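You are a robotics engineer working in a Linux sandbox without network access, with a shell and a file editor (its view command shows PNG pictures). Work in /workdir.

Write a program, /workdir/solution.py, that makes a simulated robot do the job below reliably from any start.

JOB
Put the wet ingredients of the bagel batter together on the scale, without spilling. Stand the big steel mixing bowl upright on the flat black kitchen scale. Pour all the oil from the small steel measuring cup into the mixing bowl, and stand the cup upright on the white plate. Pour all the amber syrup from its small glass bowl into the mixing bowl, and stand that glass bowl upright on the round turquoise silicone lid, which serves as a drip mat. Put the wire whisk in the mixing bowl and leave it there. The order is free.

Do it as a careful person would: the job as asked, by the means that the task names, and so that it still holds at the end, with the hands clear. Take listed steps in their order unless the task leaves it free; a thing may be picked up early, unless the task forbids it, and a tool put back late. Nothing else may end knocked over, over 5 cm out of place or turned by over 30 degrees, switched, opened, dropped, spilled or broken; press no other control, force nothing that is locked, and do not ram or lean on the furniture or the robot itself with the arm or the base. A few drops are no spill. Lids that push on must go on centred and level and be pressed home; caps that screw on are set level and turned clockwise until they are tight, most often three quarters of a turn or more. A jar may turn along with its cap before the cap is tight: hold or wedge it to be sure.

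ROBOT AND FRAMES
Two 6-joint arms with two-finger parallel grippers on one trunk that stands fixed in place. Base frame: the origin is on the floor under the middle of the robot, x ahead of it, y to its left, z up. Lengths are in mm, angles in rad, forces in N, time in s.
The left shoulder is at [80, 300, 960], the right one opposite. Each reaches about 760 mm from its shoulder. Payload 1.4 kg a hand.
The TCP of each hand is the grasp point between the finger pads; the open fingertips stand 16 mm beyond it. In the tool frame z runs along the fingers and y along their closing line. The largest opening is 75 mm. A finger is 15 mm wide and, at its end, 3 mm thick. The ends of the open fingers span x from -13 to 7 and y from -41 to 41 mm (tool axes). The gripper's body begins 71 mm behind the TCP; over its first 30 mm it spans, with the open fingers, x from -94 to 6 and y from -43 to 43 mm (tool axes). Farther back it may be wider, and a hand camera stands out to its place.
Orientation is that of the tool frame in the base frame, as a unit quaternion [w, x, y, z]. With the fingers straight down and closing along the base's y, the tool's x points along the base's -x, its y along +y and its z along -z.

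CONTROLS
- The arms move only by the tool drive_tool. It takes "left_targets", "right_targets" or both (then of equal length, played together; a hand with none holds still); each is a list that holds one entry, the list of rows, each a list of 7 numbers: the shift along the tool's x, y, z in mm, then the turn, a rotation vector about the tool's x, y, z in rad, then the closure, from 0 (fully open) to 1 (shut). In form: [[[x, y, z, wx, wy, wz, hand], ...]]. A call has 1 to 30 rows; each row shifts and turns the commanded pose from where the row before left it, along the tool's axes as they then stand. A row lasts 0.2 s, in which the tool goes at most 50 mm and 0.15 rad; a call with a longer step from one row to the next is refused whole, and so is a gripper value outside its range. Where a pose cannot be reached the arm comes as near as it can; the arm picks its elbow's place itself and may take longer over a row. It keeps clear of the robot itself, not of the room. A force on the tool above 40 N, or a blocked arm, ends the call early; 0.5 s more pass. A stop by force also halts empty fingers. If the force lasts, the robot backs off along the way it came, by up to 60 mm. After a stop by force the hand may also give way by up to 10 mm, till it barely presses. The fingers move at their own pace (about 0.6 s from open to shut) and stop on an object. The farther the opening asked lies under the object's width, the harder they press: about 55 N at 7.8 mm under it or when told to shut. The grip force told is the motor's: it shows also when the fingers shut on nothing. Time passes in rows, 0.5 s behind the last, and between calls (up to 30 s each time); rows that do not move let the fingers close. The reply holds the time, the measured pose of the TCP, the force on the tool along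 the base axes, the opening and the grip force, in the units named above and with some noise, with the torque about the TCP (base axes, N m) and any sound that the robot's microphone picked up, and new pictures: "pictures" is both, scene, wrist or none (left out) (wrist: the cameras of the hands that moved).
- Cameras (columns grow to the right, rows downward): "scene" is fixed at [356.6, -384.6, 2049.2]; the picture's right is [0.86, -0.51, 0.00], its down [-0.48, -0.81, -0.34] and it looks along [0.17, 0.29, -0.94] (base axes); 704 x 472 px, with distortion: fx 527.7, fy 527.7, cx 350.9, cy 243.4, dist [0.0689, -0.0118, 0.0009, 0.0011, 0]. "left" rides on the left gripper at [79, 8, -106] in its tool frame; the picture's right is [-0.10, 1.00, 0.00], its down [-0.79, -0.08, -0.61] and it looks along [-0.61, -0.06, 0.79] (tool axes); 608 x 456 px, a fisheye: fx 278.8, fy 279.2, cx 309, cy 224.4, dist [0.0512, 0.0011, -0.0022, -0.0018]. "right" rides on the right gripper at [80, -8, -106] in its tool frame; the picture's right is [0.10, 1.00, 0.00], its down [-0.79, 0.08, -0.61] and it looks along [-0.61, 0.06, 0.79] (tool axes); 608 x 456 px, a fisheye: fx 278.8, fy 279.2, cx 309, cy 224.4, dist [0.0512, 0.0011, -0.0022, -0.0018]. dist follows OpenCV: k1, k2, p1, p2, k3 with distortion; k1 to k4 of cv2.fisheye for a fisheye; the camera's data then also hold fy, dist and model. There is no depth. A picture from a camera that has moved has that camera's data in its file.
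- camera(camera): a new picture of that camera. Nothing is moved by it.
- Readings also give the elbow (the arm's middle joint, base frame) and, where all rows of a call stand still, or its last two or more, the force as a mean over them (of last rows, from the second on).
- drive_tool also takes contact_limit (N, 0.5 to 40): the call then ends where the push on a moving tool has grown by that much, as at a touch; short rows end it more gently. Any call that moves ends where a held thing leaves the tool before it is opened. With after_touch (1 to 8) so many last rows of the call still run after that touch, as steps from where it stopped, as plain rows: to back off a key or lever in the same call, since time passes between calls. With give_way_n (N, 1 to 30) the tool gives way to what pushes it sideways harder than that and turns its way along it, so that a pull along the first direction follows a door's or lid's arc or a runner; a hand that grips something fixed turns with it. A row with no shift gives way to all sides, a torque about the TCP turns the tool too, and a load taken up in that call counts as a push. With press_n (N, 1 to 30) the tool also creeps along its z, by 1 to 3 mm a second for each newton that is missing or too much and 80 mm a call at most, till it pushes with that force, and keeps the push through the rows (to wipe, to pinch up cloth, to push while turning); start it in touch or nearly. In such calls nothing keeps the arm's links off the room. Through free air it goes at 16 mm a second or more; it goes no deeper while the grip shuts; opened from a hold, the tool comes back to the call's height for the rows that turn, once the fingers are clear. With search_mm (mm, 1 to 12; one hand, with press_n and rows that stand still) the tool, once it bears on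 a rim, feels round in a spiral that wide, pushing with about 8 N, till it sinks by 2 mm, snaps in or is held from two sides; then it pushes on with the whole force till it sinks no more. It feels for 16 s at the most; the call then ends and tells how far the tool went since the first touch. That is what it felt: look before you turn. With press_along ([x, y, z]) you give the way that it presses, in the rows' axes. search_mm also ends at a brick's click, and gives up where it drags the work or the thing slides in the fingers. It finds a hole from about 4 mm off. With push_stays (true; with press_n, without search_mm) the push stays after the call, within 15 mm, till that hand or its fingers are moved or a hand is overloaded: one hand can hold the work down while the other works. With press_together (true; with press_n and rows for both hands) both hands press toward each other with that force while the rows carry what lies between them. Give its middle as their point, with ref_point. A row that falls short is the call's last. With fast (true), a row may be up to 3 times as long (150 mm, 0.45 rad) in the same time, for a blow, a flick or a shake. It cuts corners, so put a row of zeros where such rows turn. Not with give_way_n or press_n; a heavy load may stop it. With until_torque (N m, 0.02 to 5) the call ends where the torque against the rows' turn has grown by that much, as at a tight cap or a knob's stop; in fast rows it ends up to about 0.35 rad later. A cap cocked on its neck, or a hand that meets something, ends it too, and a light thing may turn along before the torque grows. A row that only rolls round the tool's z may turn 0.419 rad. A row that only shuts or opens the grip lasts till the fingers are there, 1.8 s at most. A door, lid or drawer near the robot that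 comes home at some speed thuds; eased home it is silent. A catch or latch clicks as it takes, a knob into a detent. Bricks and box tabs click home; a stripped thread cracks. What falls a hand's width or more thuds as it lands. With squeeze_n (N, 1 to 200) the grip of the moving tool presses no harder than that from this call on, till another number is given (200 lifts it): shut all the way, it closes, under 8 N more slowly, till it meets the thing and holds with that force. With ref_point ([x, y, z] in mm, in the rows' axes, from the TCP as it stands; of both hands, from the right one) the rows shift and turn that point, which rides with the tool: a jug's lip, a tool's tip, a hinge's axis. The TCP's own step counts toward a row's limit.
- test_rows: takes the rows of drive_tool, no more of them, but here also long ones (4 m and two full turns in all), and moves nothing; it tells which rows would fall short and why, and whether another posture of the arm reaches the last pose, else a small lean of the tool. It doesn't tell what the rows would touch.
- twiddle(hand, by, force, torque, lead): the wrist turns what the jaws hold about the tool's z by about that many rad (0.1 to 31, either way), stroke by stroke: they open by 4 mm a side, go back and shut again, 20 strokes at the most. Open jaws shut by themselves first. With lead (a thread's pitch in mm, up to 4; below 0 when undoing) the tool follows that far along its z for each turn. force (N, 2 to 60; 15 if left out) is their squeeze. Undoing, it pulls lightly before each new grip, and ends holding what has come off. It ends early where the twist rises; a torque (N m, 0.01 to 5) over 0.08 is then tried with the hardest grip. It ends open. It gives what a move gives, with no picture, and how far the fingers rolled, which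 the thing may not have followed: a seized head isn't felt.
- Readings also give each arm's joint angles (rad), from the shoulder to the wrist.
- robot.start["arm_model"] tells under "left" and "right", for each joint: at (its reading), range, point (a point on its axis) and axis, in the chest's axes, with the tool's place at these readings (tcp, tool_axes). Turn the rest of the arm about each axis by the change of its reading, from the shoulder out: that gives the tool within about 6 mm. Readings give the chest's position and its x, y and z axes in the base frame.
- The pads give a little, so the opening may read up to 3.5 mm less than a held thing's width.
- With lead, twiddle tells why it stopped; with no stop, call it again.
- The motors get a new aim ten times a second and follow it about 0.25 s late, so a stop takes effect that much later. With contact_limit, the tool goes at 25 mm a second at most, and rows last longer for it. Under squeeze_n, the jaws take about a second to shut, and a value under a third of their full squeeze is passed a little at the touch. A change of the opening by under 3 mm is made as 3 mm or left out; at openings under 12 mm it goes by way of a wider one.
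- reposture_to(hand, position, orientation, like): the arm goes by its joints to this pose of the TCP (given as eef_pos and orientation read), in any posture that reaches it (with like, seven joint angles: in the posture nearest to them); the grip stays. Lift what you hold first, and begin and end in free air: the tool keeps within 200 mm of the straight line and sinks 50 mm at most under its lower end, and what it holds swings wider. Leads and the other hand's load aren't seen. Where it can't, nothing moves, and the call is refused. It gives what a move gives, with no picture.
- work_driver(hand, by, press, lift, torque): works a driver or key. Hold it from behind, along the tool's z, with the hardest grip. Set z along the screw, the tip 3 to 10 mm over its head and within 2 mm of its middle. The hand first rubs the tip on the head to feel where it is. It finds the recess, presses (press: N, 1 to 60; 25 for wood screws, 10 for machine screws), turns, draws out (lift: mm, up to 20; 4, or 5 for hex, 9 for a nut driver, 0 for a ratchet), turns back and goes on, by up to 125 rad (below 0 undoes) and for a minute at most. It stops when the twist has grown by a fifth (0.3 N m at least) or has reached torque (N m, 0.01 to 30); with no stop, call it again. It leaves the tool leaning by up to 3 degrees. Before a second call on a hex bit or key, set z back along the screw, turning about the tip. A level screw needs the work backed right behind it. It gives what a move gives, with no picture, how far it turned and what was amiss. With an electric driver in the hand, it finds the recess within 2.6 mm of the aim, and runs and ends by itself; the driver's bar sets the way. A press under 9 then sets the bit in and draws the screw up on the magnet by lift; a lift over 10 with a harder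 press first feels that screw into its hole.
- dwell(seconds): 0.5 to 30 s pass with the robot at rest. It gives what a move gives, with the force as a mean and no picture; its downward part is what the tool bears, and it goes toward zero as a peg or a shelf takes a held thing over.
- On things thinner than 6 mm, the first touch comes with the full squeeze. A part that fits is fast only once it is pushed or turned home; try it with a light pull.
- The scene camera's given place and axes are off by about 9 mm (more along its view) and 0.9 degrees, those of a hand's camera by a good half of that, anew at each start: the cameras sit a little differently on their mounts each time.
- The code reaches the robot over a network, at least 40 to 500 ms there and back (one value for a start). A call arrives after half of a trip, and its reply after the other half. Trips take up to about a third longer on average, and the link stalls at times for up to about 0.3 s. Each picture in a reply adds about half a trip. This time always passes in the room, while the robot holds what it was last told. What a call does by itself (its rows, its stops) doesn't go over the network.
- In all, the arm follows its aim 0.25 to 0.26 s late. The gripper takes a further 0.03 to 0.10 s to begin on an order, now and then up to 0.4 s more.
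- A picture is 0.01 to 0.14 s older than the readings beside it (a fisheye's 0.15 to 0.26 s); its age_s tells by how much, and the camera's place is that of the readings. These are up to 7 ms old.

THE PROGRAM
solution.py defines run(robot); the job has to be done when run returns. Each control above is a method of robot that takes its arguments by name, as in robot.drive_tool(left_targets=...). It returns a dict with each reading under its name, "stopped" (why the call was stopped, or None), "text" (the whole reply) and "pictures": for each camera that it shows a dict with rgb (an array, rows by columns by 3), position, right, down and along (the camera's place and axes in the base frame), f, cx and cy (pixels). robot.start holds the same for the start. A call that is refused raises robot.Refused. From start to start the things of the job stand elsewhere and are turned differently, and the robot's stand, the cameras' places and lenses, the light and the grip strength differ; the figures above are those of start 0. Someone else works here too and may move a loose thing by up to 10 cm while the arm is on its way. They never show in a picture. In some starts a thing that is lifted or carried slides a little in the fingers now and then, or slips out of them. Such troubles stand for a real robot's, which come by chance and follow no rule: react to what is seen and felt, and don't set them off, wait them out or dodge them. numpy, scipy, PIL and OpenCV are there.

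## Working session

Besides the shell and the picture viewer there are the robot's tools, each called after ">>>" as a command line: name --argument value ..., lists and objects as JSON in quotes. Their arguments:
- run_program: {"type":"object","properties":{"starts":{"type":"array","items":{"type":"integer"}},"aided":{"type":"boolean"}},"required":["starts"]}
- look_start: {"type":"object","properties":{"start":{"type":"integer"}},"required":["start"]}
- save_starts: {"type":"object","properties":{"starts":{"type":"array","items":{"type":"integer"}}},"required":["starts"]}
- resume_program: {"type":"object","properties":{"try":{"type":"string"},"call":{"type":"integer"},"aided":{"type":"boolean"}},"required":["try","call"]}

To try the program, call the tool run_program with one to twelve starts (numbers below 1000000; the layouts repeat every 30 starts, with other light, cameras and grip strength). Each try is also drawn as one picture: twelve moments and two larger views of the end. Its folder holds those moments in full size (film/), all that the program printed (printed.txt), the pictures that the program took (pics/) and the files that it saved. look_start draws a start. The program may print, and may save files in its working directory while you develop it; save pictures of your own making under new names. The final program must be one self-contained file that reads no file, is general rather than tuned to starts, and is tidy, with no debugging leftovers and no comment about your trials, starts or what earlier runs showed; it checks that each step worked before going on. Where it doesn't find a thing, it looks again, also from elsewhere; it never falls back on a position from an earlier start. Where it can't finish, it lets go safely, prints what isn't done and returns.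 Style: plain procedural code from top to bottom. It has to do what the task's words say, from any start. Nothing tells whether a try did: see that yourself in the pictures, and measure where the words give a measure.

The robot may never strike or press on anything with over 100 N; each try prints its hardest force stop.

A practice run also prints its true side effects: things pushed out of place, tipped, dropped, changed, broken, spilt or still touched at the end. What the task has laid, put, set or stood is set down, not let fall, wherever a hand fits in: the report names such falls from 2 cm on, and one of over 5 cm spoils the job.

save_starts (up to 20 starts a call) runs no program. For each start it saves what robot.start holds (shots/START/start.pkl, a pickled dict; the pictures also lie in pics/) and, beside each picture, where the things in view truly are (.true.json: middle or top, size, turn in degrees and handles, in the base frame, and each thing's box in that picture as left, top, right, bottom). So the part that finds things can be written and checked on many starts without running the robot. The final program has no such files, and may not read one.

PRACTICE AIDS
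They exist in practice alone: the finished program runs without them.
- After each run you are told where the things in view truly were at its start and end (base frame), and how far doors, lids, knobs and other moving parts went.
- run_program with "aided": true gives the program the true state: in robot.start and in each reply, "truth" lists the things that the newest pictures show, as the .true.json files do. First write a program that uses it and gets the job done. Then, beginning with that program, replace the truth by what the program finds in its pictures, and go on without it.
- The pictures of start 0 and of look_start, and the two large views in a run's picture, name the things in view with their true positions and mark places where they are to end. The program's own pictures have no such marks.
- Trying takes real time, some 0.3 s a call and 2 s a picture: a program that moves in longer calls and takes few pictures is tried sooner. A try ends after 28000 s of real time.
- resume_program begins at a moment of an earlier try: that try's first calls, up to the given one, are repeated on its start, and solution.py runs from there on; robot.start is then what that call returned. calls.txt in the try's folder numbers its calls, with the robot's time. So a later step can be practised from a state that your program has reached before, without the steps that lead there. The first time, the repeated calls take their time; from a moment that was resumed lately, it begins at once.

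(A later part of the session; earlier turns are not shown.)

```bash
        for side in (1, 1, -1, -1):
            arcs.append((r[:, None] * level(facing[:, 0] + side * graze) + z[:, None] * UP).reshape(-1, 2, ARC, 3))
    return np.concatenate(arcs, 1)


def slopes_of(view, blur):
    smooth = cv2.GaussianBlur(view["lab"], (0, 0), blur) * np.float32([1, 1.5, 1.5]) * np.float32(blur + 1)
    return [cv2.Sobel(smooth, cv2.CV_32F, *order, scale=1 / 8) for order in ((1, 0), (0, 1))]


def edge_strength(view, slopes, arcs):
    """How clearly and evenly the picture changes across each arc, from 0 to 1."""
    spots = pixels(view, arcs)
    tangent = unit(np.gradient(spots, axis=-2)).astype(np.float32)
    across, down = (read_at(slope, spots) for slope in slopes)
    over = across * tangent[..., 1:] - down * tangent[..., :1]
    along = across * tangent[..., :1] + down * tangent[..., 1:]
    signal = norm(over.mean(-2))
    noise = np.sqrt((over.var(-2) + (along**2).mean(-2)).sum(-1))
    shown = ((spots > 2) & (spots < np.array(view["lab"].shape[1::-1]) - 3)).all((-1, -2))
    return np.where(shown, signal / (signal + noise + 3), 0.2)


def fit_pose(view, name, guess, spread):
    """The pose that fits a thing's outline best near a guess, and how well it does (0 to 1).

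    The spread tells how far it may be shifted along, and turned about, the guess's axes.
    """
    spread, top = np.array(spread, float) * [1, 1, 1, DEG, DEG, DEG], HEIGHT[name] * UP

    def pose(x):
        axes = guess[1] @ turn(x[..., 3:] * spread[3:])
        return guess[0] + (top + x[..., :3] * spread[:3]) @ guess[1].T - axes @ top, axes

    def cost(x):
        at, axes = pose(x)
        arcs = outline(name, apply(inverse(axes), view["position"] - at)) @ inverse(axes)[:, None] + at[:, None, None]
        return 0.006 * (x**2).sum(-1) - edge_strength(view, slopes, arcs).mean(-1)

    free, x = (spread > 0) * 1.0, np.zeros(6)
    coarse = (2.5, 1000) if view["model"] == "fisheye" else (1.0, 300)
    for (blur, count), share in ((coarse, 1.0), ((0.7, 200), 0.2)):
        slopes = slopes_of(view, blur)
        x, least = search(cost, x, share * free, 5, count)
    return pose(x), 0.006 * (x**2).sum() - least


def calibrate_mount(bot, arm):
    """Find from the open fingers in its picture how far a hand's camera sits off its given place."""
    back = np.linspace(1, 44, 3 * ARC).reshape(3, ARC)
    outer = np.stack([4 + 0.1 * back, np.interp(back, [0, 12, 44], [3.95, 5.1, 11.2]), 16 - back], -1)
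    inner = np.stack([0.5 - 0.75 * back, 0 * back - 0.7, 16 - back], -1)
    best = 0
    for posture in (PARKED, PARKED - [0, 0, 0, 0.5, 0, 0], PARKED + [0.7, 0, 0, 0, 0, 0]):
        follow(bot, arm, posture)
        view, (position, axes) = hand_view(bot, arm), hand_pose(bot, arm)
        finger = np.vstack([outer, inner]) + [0, grip_width(bot, arm) / 2, 0]
        edges, slopes = np.vstack([finger, finger * [1, -1, 1]]), slopes_of(view, 1.0)
        shift, cost = search(lambda x: -edge_strength(view, slopes, position + (edges + x[:, None, None]) @ axes.T).mean(-1),
                             np.zeros(3), np.full(3, 6), 8, 500)
        if -cost > best:
            best, arm["mount"] = -cost, arm["mount"] - shift
        if best > 0.65:
            break
    follow(bot, arm, PARKED)
EOF
rm src/e_fit.py; cat > src/e_scene.py <<'EOF'


# ---------------------------------------------------------------- finding things from above

CELL = 3.0
MAP = np.stack(np.meshgrid(np.arange(300, 930, CELL), np.arange(-850, 850, CELL), [0.0], indexing="ij"), -1)[:, :, 0]
PATTERN = {  # cue, its height, the band that shows it, the band around it that does not
    "bowl": ("dark", 122, (92, 116), (122, 140)), "scale": ("dark", 16, (-90, -5), (5, 18)),
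    "plate": ("white", 16, (0, 92), (106, 118)), "lid": ("teal", 18, (0, 50), (62, 72)),
    "glass": ("amber", 17, (0, 27), (38, 50)), "cup": ("olive", 18, (0, 24), (45, 56)),
}


def ramp(value, low, high):
    return np.clip((value - low) / (high - low), 0, 1)


def cues_of(bot, view):
    """Images of how well each pixel matches a kind of surface, judged against the counter."""
    middle = pixels(view, MAP[40:180:2, 160:400:2] + COUNTER * UP)
    base = np.median(read_at(view["lab"], middle), axis=(0, 1))
    light = view["lab"][..., 0] / base[0]
    a, b = (view["lab"][..., i] - base[i] * light for i in (1, 2))
    rough = np.sqrt(cv2.GaussianBlur((light - cv2.GaussianBlur(light, (0, 0), 1.5))**2, (0, 0), 1.5))
    smooth = ramp(rough / np.median(read_at(rough, middle)), 0.7, 0.35)
    shown = np.ones_like(light)
    for arm in bot["arms"]:
        q = joints(bot, arm)
        for middles, radii in (link_balls(arm, q), placed(hand_balls(arm), *tool_pose(arm, q))):
            sizes = (radii + 14) * view["f"] / norm(middles - view["position"])
            for spot, size in zip(pixels(view, middles), sizes):
                cv2.circle(shown, (int(spot[0]), int(spot[1])), int(size), 0, -1)
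    cues = {"dark": ramp(light, 0.85, 0.6), "white": smooth * ramp(light, 1.0, 1.12), "teal": ramp(-a - 0.3 * b, 4, 11),
            "amber": ramp(b, 32, 48), "olive": ramp(b - 1.5 * a, 5, 13) * ramp(b, 48, 38), "light": light, "shown": 1}
    return {name: (cue * shown).astype(np.float32) for name, cue in cues.items()}


def free_cells(view, things, height, spare):
    """Cells of the map at this height which the things do not hide."""
    free = np.ones(MAP.shape[:2], bool)
    for name, (at, axes) in things.items():
        top = COUNTER + HEIGHT[name] if name == "whisk" else at[2] + HEIGHT[name]
        share = (view["position"][2] - top) / (view["position"][2] - COUNTER - height)
        local = (view["position"] * (1 - share) + MAP * share - at) * FLAT @ axes + UP * (HEIGHT[name] - 1)
        free &= (distance_to(name, local) > spare) & (norm(local[..., :2]) > (RADIUS[name] if name in PROFILE else 0))
    return free


def best_cell(scores, near):
    """Middle, index and score of the best cell of a stack of maps, on the counter or near a place."""
    allowed = (MAP[..., 0] > COUNTER_EDGE - 10) & (MAP[..., 0] < BACK_ROW - 10)
    if near is not None:
        allowed &= norm((MAP - near) * FLAT) < 170
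    scores = np.where(allowed, scores, -1)
    index, row, column = np.unravel_index(scores.argmax(), scores.shape)
    return MAP[row, column], index, scores.max()


def kernel(inside, outside):
    return (inside / inside.sum() - outside / outside.sum()).astype(np.float32)


def kernel_cells(yaw):
    steps = np.arange(-66, 67) * CELL
    return np.stack(np.meshgrid(steps, steps, indexing="ij"), -1) @ about(2, yaw)[:2, :2]


def find_by_surface(view, cues, name, others, near):
    cue, height, *bands = PATTERN[name]
    image = read_at(cues[cue], pixels(view, MAP + (COUNTER + height) * UP)) * free_cells(view, others, height, 0)
    yaws = np.arange(-30, 31, 6) * DEG if name == "scale" else np.zeros(1)
    scores = []
    for yaw in yaws:
        out = box_distance(np.abs(kernel_cells(yaw)) - SCALE_HALF) if name == "scale" else norm(kernel_cells(yaw))
        scores.append(cv2.filter2D(image, -1, kernel(*[(out >= low) & (out < high) for low, high in bands])))
    at, index, score = best_cell(np.array(scores), near)
    return (at + COUNTER * UP, about(2, yaws[index])), score


def find_whisk(view, cues, others, near):
    """The whisk shows as a streak that ends; of its two halves the handle has the clearer edges."""
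    spots = pixels(view, MAP + (COUNTER + 14) * UP)
    light = read_at(cues["light"], spots)
    free = free_cells(view, others, 14, 9) & (cv2.erode(read_at(cues["shown"], spots), np.ones((5, 5))) > 0.99)
    slope = cv2.Sobel(light, -1, 0, 1) + 1j * cv2.Sobel(light, -1, 1, 0)
    cosine, sine, energy = (cv2.GaussianBlur(p, (0, 0), 1.3) for p in ((slope**2).real, (slope**2).imag, np.abs(slope)**2))
    streak = (cosine + 1j * sine) * free / (energy + 0.5 * np.median(energy[40:180]))
    yaws, scores = np.arange(0, 180, 4) * DEG, []
    for yaw in yaws:
        along, across = np.moveaxis(np.abs(kernel_cells(yaw)), -1, 0)
        weights = kernel((along < 135) & (across < 13), (along > 155) & (along < 198) & (across < 13))
        scores.append(cv2.filter2D(-(streak * np.exp(-2j * yaw)).real.astype(np.float32), -1, weights))
    at, index, score = best_cell(np.array(scores), near)
    guesses = [(at + (COUNTER + WHISK_HEIGHT) * UP, about(2, yaws[index] + flip) @ about(1, -WHISK_SLOPE)) for flip in (0, np.pi)]
    return *max((fit_pose(view, "whisk", guess, (14, 5, 0, 0, 0, 2.5)) for guess in guesses), key=lambda fit: fit[1]), score


def with_handle(view, cup):
    """The cup's pose, turned to where its handle shows."""
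    yaws = np.arange(0, 360, 2) * DEG
    edge = np.array([[50, 8, 50], [118, 9, 50.0]])
    arcs = straight_arcs(np.array([edge, edge * [1, -1, 1]]), 2).reshape(-1, ARC, 3)
    strength = edge_strength(view, slopes_of(view, 0.7), cup[0] + arcs @ inverse(about(2, yaws))[:, None])
    return cup[0], about(2, yaws[strength.mean(-1).argmax()])
EOF
cat > dev/world.py <<'EOF'
import json,pickle
NAMES={'steel mixing bowl':'bowl','measuring cup':'cup','glass syrup bowl':'glass','silicone cup lid':'lid','side plate':'plate','kitchen scale pan':'scale','whisk':'whisk'}
def true_things(T):
    out={}
    for t in T:
        n=NAMES.get(t['name'])
        if not n: continue
        if n=='scale': out[n]=(np.array([t['top'][0]-18,t['top'][1],910.]),np.eye(3)); continue
        c=np.array(t['centre'],float); yaw=t['yaw']*DEG; A=about(2,yaw if n in('cup','whisk') else 0.)
        if n=='whisk': c[2]=929.3; A=A@about(1,-WHISK_SLOPE)
        else: c[2]-=HEIGHT[n]/2
        if n=='cup': c-=43.5*level(yaw)
        out[n]=(c,A)
    return out
def start_things(s): return true_things(json.load(open(f'/workdir/shots/{s}/pics/000_scene.true.json'))['things'])
def mk_arm(name): 
    s=1 if name=='right' else -1
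    return {'name':name,'side':s,'base':np.array([60,-300.*s,960]),'skew':np.eye(3),'sag':0.,'mount':np.zeros(3),'opening':75.,'holds':None}
EOF
cat > dev/t11.py <<'EOF'
exec(open('/workdir/dev/lib.py').read())
for s in range(40):
    if s%30==3: continue
    r=start(s); T=start_things(s); v=view_of(r['pictures']['scene']); bot={'readings':r,'arms':[mk_arm('left'),mk_arm('right')]}; t=time.time()
    cues=cues_of(bot,v); F={}; S={}
    for n in PATTERN:
        g,sc=find_by_surface(v,cues,n,F,None)
        F[n],e=fit_pose(v,n,g,(6,6,0,0,0,3*(n=='scale'))); S[n]=(sc,e)
    F['cup']=with_handle(v,F['cup'])
    F['whisk'],e,sc=find_whisk(v,cues,F,None); S['whisk']=(sc,e)
    d={n:(F[n][0]-T[n][0])[:2] for n in F}; m=np.median(list(d.values()),0)
    print(f'{s:2d}',m.round(),' '.join(f"{n[:2]} {norm(d[n]-m):2.0f} {S[n][0]:.2f} {S[n][1]:.2f}|" for n in F),[round(heading_of((T[n][1].T@F[n][1])[:,0])/DEG) for n in('scale','cup','whisk')],round(time.time()-t,1))
EOF
python3 dev/t11.py
```

```text
 0 [-23.   3.] bo  0 0.91 0.62| sc  1 0.75 0.57| pl  6 0.81 0.67| li  5 1.00 0.62| gl  4 0.97 0.71| cu  2 1.00 0.45| wh 506 0.90 0.57| [-1, -2, 6] 1.9
 1 [  1. -15.] bo  1 0.74 0.66| sc  1 0.77 0.67| pl  2 0.94 0.78| li  1 1.00 0.63| gl  1 0.91 0.68| cu  4 1.00 0.50| wh 479 0.65 0.50| [0, 0, 61] 2.1
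 2 [7. 6.] bo  1 0.88 0.63| sc  0 0.76 0.65| pl  1 0.93 0.74| li  3 1.00 0.63| gl  2 1.00 0.73| cu  2 1.00 0.51| wh 614 0.75 0.54| [0, 0, 1] 2.4
 4 [ -3. -12.] bo 10 0.73 0.55| sc  1 0.80 0.61| pl  8 0.82 0.73| li  6 0.99 0.63| gl  5 1.00 0.71| cu  5 1.00 0.50| wh 579 0.69 0.52| [0, 0, -178] 2.4
 5 [ 14. -17.] bo  3 0.76 0.68| sc  1 0.87 0.67| pl  2 0.80 0.73| li  2 1.00 0.64| gl  1 1.00 0.70| cu  2 1.00 0.51| wh 56 0.67 0.54| [0, 0, -11] 2.4
 6 [ 5. -3.] bo  1 0.79 0.56| sc  3 0.85 0.66| pl  8 0.98 0.77| li  2 1.00 0.64| gl  0 1.00 0.72| cu  4 1.00 0.52| wh 88 0.68 0.55| [0, 2, -177] 2.4
 7 [1. 9.] bo  1 0.85 0.61| sc  2 0.81 0.67| pl  5 0.94 0.77| li  3 1.00 0.63| gl  4 0.99 0.72| cu  3 1.00 0.51| wh 30 0.78 0.62| [-1, 2, 1] 2.0
 8 [  8. -25.] bo 10 0.70 0.66| sc  4 0.76 0.54| pl  9 0.87 0.73| li  7 1.00 0.67| gl  1 0.99 0.69| cu  9 1.00 0.53| wh  5 0.73 0.60| [-2, 0, 2] 1.9
 9 [-13.  18.] bo  4 0.77 0.61| sc  1 0.76 0.55| pl  1 0.95 0.73| li  3 0.99 0.62| gl  4 0.96 0.68| cu  4 1.00 0.50| wh 435 0.69 0.46| [0, -2, 179] 1.9
10 [-0.  8.] bo  3 0.85 0.61| sc  0 0.76 0.64| pl  2 0.91 0.77| li  2 0.99 0.61| gl  3 1.00 0.71| cu  3 1.00 0.51| wh 608 0.72 0.50| [-1, 2, 2] 1.8
11 [-2.  2.] bo  6 0.77 0.62| sc  0 0.80 0.64| pl  8 0.96 0.78| li  5 1.00 0.62| gl  2 0.99 0.71| cu  4 1.00 0.50| wh 81 0.67 0.48| [1, 0, -176] 2.2
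12 [-10.   3.] bo  1 0.76 0.63| sc  2 0.73 0.59| pl  0 0.97 0.75| li  3 1.00 0.62| gl  4 0.91 0.72| cu  5 1.00 0.48| wh  4 0.70 0.54| [0, 0, 2] 1.7
13 [24. 25.] bo 10 0.69 0.56| sc  2 0.83 0.61| pl 10 0.85 0.50| li  3 0.99 0.59| gl  0 0.93 0.64| cu  7 1.00 0.46| wh 206 0.86 0.50| [0, 0, 178] 2.1
14 [-4. -8.] bo  7 0.77 0.56| sc  1 0.70 0.64| pl  9 0.88 0.66| li  7 1.00 0.62| gl  7 0.98 0.73| cu  5 1.00 0.54| wh 108 0.70 0.43| [-1, 0, -177] 1.8
15 [-9. -4.] bo  3 0.74 0.65| sc  2 0.81 0.63| pl  4 0.92 0.74| li  2 1.00 0.63| gl  2 0.96 0.70| cu  4 1.00 0.50| wh  3 0.70 0.58| [0, 0, 3] 1.8
16 [-9. 12.] bo  3 0.91 0.68| sc  0 0.86 0.63| pl  3 0.90 0.78| li  7 1.00 0.62| gl  2 0.97 0.71| cu  6 1.00 0.53| wh  5 0.68 0.57| [0, 2, 1] 2.1
17 [ 6. 13.] bo 12 0.79 0.65| sc  4 0.84 0.68| pl  7 0.72 0.59| li  4 1.00 0.65| gl  2 0.88 0.67| cu  5 1.00 0.49| wh 14 0.61 0.58| [-1, -2, -2] 2.0
18 [10.  1.] bo  2 0.88 0.63| sc  0 0.84 0.66| pl  3 0.84 0.74| li  2 1.00 0.61| gl  2 0.99 0.69| cu  3 1.00 0.48| wh 574 0.76 0.53| [-1, 0, -178] 1.8
19 [-1.  5.] bo  3 0.96 0.65| sc  2 0.79 0.60| pl  6 0.83 0.71| li  3 1.00 0.60| gl  1 0.99 0.73| cu  4 1.00 0.47| wh 580 0.77 0.55| [1, 0, 4] 2.3
20 [ 7. 11.] bo  4 0.77 0.67| sc  1 0.81 0.66| pl  2 0.94 0.77| li  3 1.00 0.64| gl  4 0.84 0.64| cu  2 1.00 0.48| wh 486 0.66 0.51| [-1, -2, 91] 1.8
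21 [ 22. -25.] bo  3 0.67 0.51| sc  1 0.79 0.55| pl  7 0.96 0.72| li  8 1.00 0.64| gl  4 0.98 0.69| cu  5 1.00 0.49| wh 45 0.67 0.50| [0, 2, -179] 2.2
22 [-11.  -0.] bo  2 0.74 0.65| sc  0 0.83 0.67| pl  4 0.95 0.77| li  5 1.00 0.65| gl  5 0.93 0.68| cu  3 1.00 0.51| wh 11 0.67 0.55| [-1, 0, 0] 2.0
23 [21.  6.] bo  4 0.78 0.66| sc  0 0.87 0.67| pl  6 0.90 0.73| li  8 1.00 0.61| gl  1 0.94 0.72| cu  5 1.00 0.51| wh 479 0.62 0.49| [0, 0, 61] 1.8
24 [-10.   1.] bo  1 0.87 0.62| sc  1 0.79 0.63| pl  6 0.87 0.77| li  6 1.00 0.59| gl  4 0.98 0.71| cu  6 1.00 0.46| wh 651 0.76 0.39| [-1, 0, -3] 2.0
25 [-1. 10.] bo  1 0.84 0.62| sc  3 0.79 0.66| pl  7 0.93 0.72| li  4 1.00 0.62| gl  3 0.97 0.71| cu  6 1.00 0.51| wh 98 0.73 0.46| [-1, 2, -178] 2.4
26 [-9. -8.] bo  3 0.89 0.67| sc  0 0.80 0.66| pl  3 0.86 0.78| li  4 1.00 0.63| gl  2 0.99 0.71| cu  3 0.99 0.52| wh 567 0.75 0.53| [-1, 0, -178] 2.3
27 [9. 3.] bo  3 0.76 0.67| sc  0 0.83 0.64| pl  4 0.83 0.73| li  2 1.00 0.61| gl  1 0.90 0.70| cu  1 1.00 0.47| wh 15 0.69 0.53| [0, 0, -2] 2.1
28 [ 3. 30.] bo  1 0.79 0.67| sc  3 0.83 0.65| pl  5 0.95 0.60| li  3 1.00 0.62| gl  6 0.92 0.67| cu  7 1.00 0.50| wh 153 0.68 0.54| [-1, 0, 2] 2.2
29 [ -3. -17.] bo  5 0.77 0.65| sc  1 0.80 0.60| pl  4 0.89 0.73| li  1 1.00 0.63| gl  1 0.97 0.69| cu  4 1.00 0.52| wh 112 0.70 0.48| [0, 0, -4] 2.2
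30 [ 4. -9.] bo  3 0.76 0.68| sc  1 0.79 0.68| pl  0 0.77 0.67| li  2 1.00 0.63| gl  3 0.86 0.64| cu  2 1.00 0.49| wh 17 0.62 0.53| [0, 0, 1] 2.5
31 [-15.   0.] bo  4 0.83 0.59| sc  1 0.74 0.63| pl  8 0.91 0.77| li  5 1.00 0.61| gl  2 0.99 0.68| cu  6 1.00 0.45| wh 1109 0.77 0.70| [0, -2, 0] 2.5
32 [-14.   7.] bo  4 0.85 0.64| sc  2 0.74 0.67| pl 10 0.79 0.78| li  2 1.00 0.62| gl  1 0.99 0.71| cu  3 1.00 0.47| wh 578 0.72 0.53| [0, 0, -177] 2.2
34 [ 3. 18.] bo  6 0.81 0.70| sc  2 0.87 0.65| pl 12 0.81 0.73| li  7 1.00 0.62| gl  3 0.98 0.70| cu  8 1.00 0.51| wh 565 0.67 0.53| [1, 2, -177] 2.0
35 [15. -6.] bo  6 0.87 0.67| sc  2 0.84 0.67| pl 11 0.88 0.75| li  7 1.00 0.63| gl  4 0.99 0.71| cu  9 1.00 0.54| wh 603 0.71 0.52| [1, 4, 174] 1.9
36 [ 3. 15.] bo  4 0.80 0.69| sc  2 0.74 0.56| pl  3 0.95 0.79| li  5 1.00 0.65| gl  1 0.94 0.70| cu  1 1.00 0.49| wh 493 0.64 0.42| [0, -2, 88] 1.8
37 [ 8. 13.] bo  6 0.79 0.65| sc  2 0.87 0.66| pl 11 0.61 0.67| li 11 0.99 0.57| gl  5 0.82 0.66| cu  8 1.00 0.48| wh 533 0.91 0.63| [0, 0, 175] 2.8
38 [ 9. -1.] bo  1 0.94 0.63| sc  3 0.59 0.54| pl  3 0.85 0.74| li  1 1.00 0.60| gl  0 0.96 0.71| cu  5 1.00 0.46| wh 585 0.87 0.56| [-2, 2, 3] 2.5
39 [-1. 13.] bo  3 0.86 0.67| sc  2 0.86 0.67| pl  8 0.89 0.70| li  5 1.00 0.63| gl  4 0.99 0.71| cu  7 1.00 0.53| wh 27 0.66 0.50| [-1, 0, 2] 1.8
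```

```bash
cd /workdir && ls -la . src dev old runs 2>/dev/null | head -120 && wc -l src/*.py && cat src/a_kin.py src/b_geo.py
```

```text
.:
total 64
drwxr-xr-x  9 agent agent  4096 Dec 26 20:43 .
drwxr-xr-x 22 root  root   4096 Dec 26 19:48 ..
drwxr-xr-x  2 agent agent  4096 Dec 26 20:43 dev
drwxr-xr-x  2 agent agent  4096 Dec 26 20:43 old
drwxr-xr-x  2 agent agent  4096 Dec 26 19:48 pics
drwxr-xr-x 10 agent agent  4096 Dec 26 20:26 runs
drwxr-xr-x 40 agent agent  4096 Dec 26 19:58 shots
-rw-r--r--  1 agent agent 26091 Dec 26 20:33 solution.py
drwxr-xr-x  2 agent agent  4096 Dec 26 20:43 src
drwxr-xr-x  3 agent agent  4096 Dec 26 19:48 start0

dev:
total 20524
drwxr-xr-x 2 agent agent    4096 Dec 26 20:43 .
drwxr-xr-x 9 agent agent    4096 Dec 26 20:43 ..
-rw-r--r-- 1 agent agent   29882 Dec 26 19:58 all.txt
-rw-r--r-- 1 agent agent    5245 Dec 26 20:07 base.py
-rw-r--r-- 1 agent agent     489 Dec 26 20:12 e1.py
-rw-r--r-- 1 agent agent    3013 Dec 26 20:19 e2.py
-rw-r--r-- 1 agent agent     426 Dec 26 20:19 e3.py
-rw-r--r-- 1 agent agent    3472 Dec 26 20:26 e4.py
-rw-r--r-- 1 agent agent     834 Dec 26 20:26 e5.py
-rw-r--r-- 1 agent agent    1163 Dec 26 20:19 fake.py
-rw-r--r-- 1 agent agent    1172 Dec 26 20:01 kin0.py
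-rw-r--r-- 1 agent agent    1115 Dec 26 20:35 lib.py
-rw-r--r-- 1 agent agent 1441071 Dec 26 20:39 m0.png
-rw-r--r-- 1 agent agent 2710027 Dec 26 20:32 m1.png
-rw-r--r-- 1 agent agent 3655175 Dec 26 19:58 m2.png
-rw-r--r-- 1 agent agent 3628728 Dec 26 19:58 m3.png
-rw-r--r-- 1 agent agent 3592614 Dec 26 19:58 m4.png
-rw-r--r-- 1 agent agent 3558846 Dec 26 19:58 m5.png
-rw-r--r-- 1 agent agent 1180820 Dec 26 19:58 m6.png
-rwxr-xr-x 1 agent agent     101 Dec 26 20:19 mk.sh
-rw-r--r-- 1 agent agent     531 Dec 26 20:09 mont.py
-rw-r--r-- 1 agent agent    1502 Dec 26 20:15 reach.py
-rw-r--r-- 1 agent agent    1145 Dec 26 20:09 rect.py
-rw-r--r-- 1 agent agent    1076 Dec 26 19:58 show.py
-rw-r--r-- 1 agent agent     344 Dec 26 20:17 t1.py
-rw-r--r-- 1 agent agent    1532 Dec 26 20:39 t10.py
-rw-r--r-- 1 agent agent     800 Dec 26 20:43 t11.py
-rw-r--r-- 1 agent agent     840 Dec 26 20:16 t2.py
-rw-r--r-- 1 agent agent    1603 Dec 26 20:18 t3.py
-rw-r--r-- 1 agent agent     521 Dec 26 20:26 t4.py
-rw-r--r-- 1 agent agent    2503 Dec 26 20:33 t5.py
-rw-r--r-- 1 agent agent    1921 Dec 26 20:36 t6.py
-rw-r--r-- 1 agent agent     394 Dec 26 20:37 t7.py
-rw-r--r-- 1 agent agent     935 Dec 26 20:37 t8.py
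-rw-r--r-- 1 agent agent     920 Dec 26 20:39 t9.py
-rw-r--r-- 1 agent agent     974 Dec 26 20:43 world.py
-rw-r--r-- 1 agent agent 1083447 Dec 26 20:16 z.png

old:
total 36
drwxr-xr-x 2 agent agent 4096 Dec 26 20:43 .
drwxr-xr-x 9 agent agent 4096 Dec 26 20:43 ..
-rw-r--r-- 1 agent agent 3545 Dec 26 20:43 a_kin.py
-rw-r--r-- 1 agent agent 6448 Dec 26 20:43 b_geo.py
-rw-r--r-- 1 agent agent 6329 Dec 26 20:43 c_move.py
-rw-r--r-- 1 agent agent 1656 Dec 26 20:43 d_cam.py
-rw-r--r-- 1 agent agent 3799 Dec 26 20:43 e_fit.py

runs:
total 40
drwxr-xr-x 10 agent agent 4096 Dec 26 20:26 .
drwxr-xr-x  9 agent agent 4096 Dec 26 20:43 ..
drwxr-xr-x  4 agent agent 4096 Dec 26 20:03 003_start2
drwxr-xr-x  4 agent agent 4096 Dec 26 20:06 004_start19
drwxr-xr-x  4 agent agent 4096 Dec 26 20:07 005_start19
drwxr-xr-x  4 agent agent 4096 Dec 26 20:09 006_start19
drwxr-xr-x  4 agent agent 4096 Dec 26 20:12 007_start19
drwxr-xr-x  4 agent agent 4096 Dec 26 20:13 008_start19
drwxr-xr-x  4 agent agent 4096 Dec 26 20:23 009_start19
drwxr-xr-x  4 agent agent 4096 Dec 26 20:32 010_start19

src:
total 48
drwxr-xr-x 2 agent agent 4096 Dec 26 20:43 .
drwxr-xr-x 9 agent agent 4096 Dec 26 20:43 ..
-rw-r--r-- 1 agent agent 5564 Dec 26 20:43 a_kin.py
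-rw-r--r-- 1 agent agent 6761 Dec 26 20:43 b_geo.py
-rw-r--r-- 1 agent agent 6839 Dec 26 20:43 c_move.py
-rw-r--r-- 1 agent agent 7628 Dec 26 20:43 d_cam.py
-rw-r--r-- 1 agent agent 5667 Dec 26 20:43 e_scene.py
  145 src/a_kin.py
  141 src/b_geo.py
  145 src/c_move.py
  152 src/d_cam.py
  104 src/e_scene.py
  687 total
"""Stand the mixing bowl on the scale, pour syrup and oil into it and lay the whisk in it.

The scene camera finds the things, and a hand's camera corrects their places before each grip.
Every vessel is pinched by its wall. Lengths are in mm, angles in rad.
"""
import itertools

import cv2
import numpy as np
from scipy.spatial.transform import Rotation

DEG = np.pi / 180
UP = np.array([0.0, 0.0, 1.0])
FLAT = np.array([1.0, 1.0, 0.0])


class Setback(Exception):
    """A step did not work as planned."""


# ---------------------------------------------------------------- small mathematics
# Most functions take whole arrays of vectors, poses or joint angles at once.


def turn(vector):
    """Rotation matrices of rotation vectors."""
    vector = np.array(vector, float)
    return Rotation.from_rotvec(vector.reshape(-1, 3)).as_matrix().reshape(vector.shape + (3,))


def turn_of(matrix):
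    """Rotation vectors of rotation matrices."""
    return Rotation.from_matrix(np.array(matrix).reshape(-1, 3, 3)).as_rotvec().reshape(matrix.shape[:-1])


def about(axis, angle):
    return turn(np.multiply.outer(angle, np.eye(3)[axis]))


def apply(matrix, vector):
    return (matrix @ np.asarray(vector, float)[..., None])[..., 0]


def inverse(matrix):
    return np.swapaxes(matrix, -1, -2)


def norm(vector):
    return np.sqrt(np.einsum("...i,...i", vector, vector))


def unit(vector):
    return vector / (norm(vector)[..., None] + 1e-9)


def level(angle):
    """Horizontal unit vectors with these headings."""
    return np.stack([np.cos(angle), np.sin(angle), np.zeros_like(angle)], -1)


def heading_of(vector):
    return np.arctan2(vector[..., 1], vector[..., 0])


def tilt_of(axes):
    return np.arccos(np.clip(axes[..., 2, 2], -1, 1))


def short_of(value, wanted):
    return np.maximum(wanted - value, 0)


def grid(*values):
    """All combinations of the values, as one array for each."""
    return np.array(list(itertools.product(*values)), float).T


def search(cost, guess, spread, rounds=6, count=240):
    """The parameters of least cost and that cost, by sampling ever closer around the best ones."""
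    random = np.random.default_rng(0)
    best, spread = np.array(guess, float, ndmin=2), np.array(spread, float)
    for _ in range(rounds):
        parents = best[random.integers(len(best), size=count)]
        tried = np.vstack([best, parents + spread * random.standard_normal(parents.shape)])
        costs = cost(tried)
        best, spread = tried[np.argsort(costs)[:count // 20]], 0.6 * spread
    return best[0], costs.min()


# ---------------------------------------------------------------- kinematics
# An arm is a dict. Its "skew" and "sag" tell how the hand truly lies against its readings.

UPPER_ARM, FOREARM, WRIST_LINK = 264.0, 252.25, 74.0
WRIST_TO_TCP = np.array([44.0, 0.0, 166.3])
LINK_TO_TOOL = np.array([[0.0, 0, 1], [0, 1, 0], [-1, 0, 0]])
ELBOW_ZERO = 1.811
JOINT_LOW = np.array([-2.583, -1.536, ELBOW_ZERO - np.pi / 2, -1.536, 0.035, -2.059])
JOINT_HIGH = np.array([3.019, 2.059, 3.054, 1.536, 3.107, 2.059])
JOINT_SPARE = np.array([0.01, 0.01, 0.07, 0.01, 0.01, 0.01])
SHOULDER = np.eye(6)[1]


def arm_chain(arm, q):
    """Shoulder, elbow, forearm's end, wrist, wrist link's axes, TCP and tool axes, as read."""
    side, q = arm["side"], np.moveaxis(q, -1, 0)
    plane = about(2, side * q[0])
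    shoulder = arm["base"] + 20 * plane[..., 0]
    elbow = shoulder + UPPER_ARM * (plane @ about(1, q[1] - np.pi / 2))[..., 0]
    end = elbow + FOREARM * (plane @ about(1, q[1] + q[2] - ELBOW_ZERO))[..., 0]
    link = plane @ about(1, q[1] + q[2] + q[3] - np.pi / 2)
    wrist = end + WRIST_LINK * link[..., 0]
    axes = link @ about(2, side * (np.pi / 2 - q[4])) @ about(0, side * q[5]) @ LINK_TO_TOOL
    return shoulder, elbow, end, wrist, link, wrist + axes @ WRIST_TO_TCP, axes


def tool_pose(arm, q):
    """Where the hand truly is at these joint angles: TCP and tool axes."""
    position, axes = arm_chain(arm, q)[5:]
    return position - arm["sag"] * UP, axes @ arm["skew"]


def solve_arm(arm, position, axes):
    """Joint angles for tool poses, and the slack left to the arm's limits (mm or degrees)."""
    side, axes = arm["side"], axes @ arm["skew"].T
    wrist = position + arm["sag"] * UP - axes @ WRIST_TO_TCP - arm["base"]
    heading = heading_of(wrist)
    m = about(2, -heading) @ axes @ LINK_TO_TOOL.T
    yaw = np.arcsin(np.clip(m[..., 1, 0], -1, 1))
    pitch = np.arctan2(-m[..., 2, 0], m[..., 0, 0])
    roll = np.arctan2(-m[..., 1, 2], m[..., 1, 1])
    out = norm(wrist[..., :2]) - 20 - WRIST_LINK * np.cos(pitch)
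    up = wrist[..., 2] + WRIST_LINK * np.sin(pitch)
    span = np.hypot(out, up)
    bend = np.arccos(np.clip((span**2 - UPPER_ARM**2 - FOREARM**2) / (2 * UPPER_ARM * FOREARM), -1, 1))
    upper = np.arctan2(-up, out) - np.arctan2(FOREARM * np.sin(bend), UPPER_ARM + FOREARM * np.cos(bend))
    q = np.stack([side * heading, upper + np.pi / 2, bend + ELBOW_ZERO - np.pi / 2,
                  pitch - upper - bend + np.pi / 2 - ELBOW_ZERO, np.pi / 2 - side * yaw, side * roll], -1)
    to_limits = np.delete(np.minimum(q - JOINT_LOW, JOINT_HIGH - q), 2, -1).min(-1) / DEG
    return q, np.minimum.reduce([UPPER_ARM + FOREARM - span, span - 170, to_limits, 75 - np.abs(yaw) / DEG])


def raised(arm, q, height):
    """Joint angles with the hand higher by a turn of the shoulder alone, which is the truest move."""
    reach = norm((arm_chain(arm, q)[5] - arm["base"]) * FLAT) - 20
    return q - np.multiply.outer(height / np.maximum(reach, 200), SHOULDER)


# ---------------------------------------------------------------- shapes and clearance
# A thing is a pose (at, axes): the middle of its underside, or for the whisk that of its axis.
# x runs toward the cup's handle, the whisk's wires and the scale's far end.

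COUNTER, COUNTER_EDGE, BACK_ROW = 910.0, 380.0, 865.0
HEIGHT = {"bowl": 125.0, "cup": 52.0, "glass": 50.0, "lid": 20.0, "plate": 20.0, "scale": 18.0, "whisk": 0.0}
RADIUS = {"bowl": 129.0, "cup": 39.0, "glass": 42.0, "lid": 57.0, "plate": 99.0, "scale": 139.0}
SEAT = {"scale": np.array([18.0, 0, 18]), "lid": np.array([0.0, 0, 20]), "plate": np.array([0.0, 0, 8])}
PROFILE = {
    "bowl": np.array([[0, 2], [54, 2], [76, 20], [99, 46], [113, 76], [120, 121], [127, 122.0]]),
    "cup": np.array([[0, 2], [34, 2], [35.5, 46], [37, 50.0]]),
    "glass": np.array([[0, 2], [20, 2], [32, 15], [37.5, 30], [39.8, 48.0]]),
}
SCALE_HALF = np.array([110.0, 85.0])
CUP_HANDLE = np.array([[x, 0, 50, 9.0] for x in range(48, 121, 12)])
WHISK_BALLS = np.array([[x, 0, 0, 10.0] for x in range(-134, -13, 15)]
                       + [[5, 0, 0, 9], [25, 0, 0, 13], [52, 0, 0, 20], [85, 0, 0, 26], [117, 0, 0, 27]])
WHISK_HEIGHT, WHISK_SLOPE = 19.3, 3.7 * DEG
SMALL_RING, LARGE_RING = (level(np.arange(0, 360, step) * DEG) for step in (45, 20))


def shell_balls(name):
    """Balls (x, y, z, radius) that cover a thing, in its own frame."""
    if name == "whisk":
        return WHISK_BALLS
    ring = LARGE_RING if name == "bowl" else SMALL_RING
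    balls = np.vstack([np.c_[ring * r + UP * z, np.full(len(ring), 2)] for r, z in PROFILE[name][[1, -3, -1]]])
    return np.vstack([balls, CUP_HANDLE]) if name == "cup" else balls


def finger_balls(opening):
    back = np.array([0, 8, 16, 26, 38, 52.0])
    low, high, thick = 5 + 0.1 * back, -2 - 0.75 * back, np.interp(back, [0, 12, 52], [3, 4.5, 14])
    edges = [np.c_[x, y + 0 * back, 16 - back, 0 * back] for x, y in ((low, 0), (low, thick), (high, 0))]
    one = np.vstack(edges + [[[0, 16, -58, 15], [-30, 10, -58, 15], [-62, 10, -62, 13]]]) + [0, opening / 2, 0, 0]
    return np.vstack([one, one * [1, -1, 1, 1]])


def hand_balls(arm):
    """The gripper's body, the wrist's barrel, the camera's stalk and, last, the camera."""
    body = [[x, y, -80, 18] for x in (-10, -44, -78) for y in (-28, 28)]
    barrel = [[-44, 0, z, 32] for z in (-112, -145, -180)]
    y = -8.0 * arm["side"]
    return np.array(body + barrel + [[10, y, -128, 7], [35, y, -124, 7], [58, y, -120, 7], [86, y, -115, 16]])


def placed(balls, position, axes):
    """Balls of a frame in the base frame: middles (poses x balls x 3) and radii."""
    return position[..., None, :] + balls[:, :3] @ inverse(axes), balls[:, 3]


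def link_balls(arm, q):
    shoulder, elbow, end, wrist, link = arm_chain(arm, q)[:5]
    along = unit(end - elbow)
    root = elbow + 14 * along + 58 * np.cross(along, link[..., 1])
    middles = [shoulder + (elbow - shoulder) * t for t in (0.5, 0.75)] + [elbow]
    middles += [root + (end - root) * t for t in np.linspace(0, 1, 7)] + [wrist + 65 * link[..., 2]]
    return np.stack(middles, -2), np.array([36, 36, 42] + [32] * 6 + [36, 40.0])


def box_distance(outside):
    """Signed distance to a box, from how far a point lies beyond each pair of its sides."""
    return norm(np.maximum(outside, 0)) + np.minimum(outside.max(-1), 0)


def distance_to(name, local):
    """Distance to a thing from points in its own frame."""
    if name == "whisk":
        return (norm(local[..., None, :] - WHISK_BALLS[::2, :3]) - WHISK_BALLS[::2, 3] - 3).min(-1)
    above = np.abs(local[..., 2:] - HEIGHT[name] / 2) - HEIGHT[name] / 2
    radial = norm(local[..., :2])[..., None]
    if name == "scale":
        return box_distance(np.concatenate([np.abs(local[..., :2]) - SCALE_HALF, above], -1))
    if name not in PROFILE:
        return box_distance(np.concatenate([radial - RADIUS[name], above], -1))
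    start, step = PROFILE[name][:-1], np.diff(PROFILE[name], axis=0)
    offset = np.concatenate([radial, local[..., 2:]], -1)[..., None, :] - start
    share = np.clip((offset * step).sum(-1) / (step**2).sum(-1), 0, 1)
    distance = norm(offset - share[..., None] * step).min(-1) - 2
    if name == "cup":
        return np.minimum(distance, box_distance(np.abs(local - [82, 0, 50]) - [45, 10, 2]))
    return distance


def gap(middles, radii, things, counter=True):
    """Least room between the balls and the things, the counter and what stands at its back."""
    room = np.full(middles.shape[:-1], 200.0)
    if counter:
        room = box_distance(np.stack([COUNTER_EDGE - middles[..., 0], middles[..., 2] - COUNTER], -1))
        room = np.minimum(room, box_distance(middles[..., ::2] * [-1, 1] + [BACK_ROW, -COUNTER - 130]))
    for name, (at, axes) in things.items():
        near = norm(middles - at - UP * HEIGHT[name] / 2) - radii < (140 if name == "glass" else 220)
        room[near] = np.minimum(room[near], distance_to(name, (middles[near] - at) @ axes))
    return (room - radii).min(-1)


def without(things, *names):
    return {name: pose for name, pose in things.items() if name not in names}


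def room_around(arm, q, things, front=None):
    """Room around the arm and the balls in `front` (tool frame), and between camera and forearm."""
    pose = tool_pose(arm, q)
    links, link_radii = link_balls(arm, q)
    hand, hand_radii = placed(hand_balls(arm), *pose)
    own = (norm(links[..., :-1, :] - hand[..., -1:, :]) - link_radii[:-1] - hand_radii[-1]).min(-1)
    room = np.minimum.reduce([gap(links, link_radii, things), gap(hand, hand_radii, things), own - 10])
    return room if front is None else np.minimum(room, gap(*placed(front, *pose), things))


def strain(arm, pose, things, front=None, margin=25):
    """Joint angles for tool poses, and a cost for coming near the arm's limits or the things."""
    q, slack = solve_arm(arm, *pose)
    room = room_around(arm, q, things, front)
    return q, 6 * short_of(slack, 1.5) + 0.3 * short_of(slack, 10) + 4 * short_of(room, 6) + 0.5 * short_of(room, margin)


# A hold is the pose of a held thing in the tool frame.


def hold_of(tool, thing):
    return apply(inverse(tool[1]), thing[0] - tool[0]), inverse(tool[1]) @ thing[1]


def thing_pose(hold, tool):
    return tool[0] + apply(tool[1], hold[0]), tool[1] @ hold[1]


def holding_pose(hold, at, axes):
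    """Tool poses that bring the held thing to these poses."""
    tool_axes = axes @ inverse(hold[1])
    return at - apply(tool_axes, hold[0]), tool_axes


def front_balls(arm):
    """The fingers and what they hold."""
    if arm["holds"] is None:
        return finger_balls(arm["opening"])
    return np.vstack([finger_balls(12), np.column_stack(placed(shell_balls(arm["holds"]), *arm["hold"]))])
```

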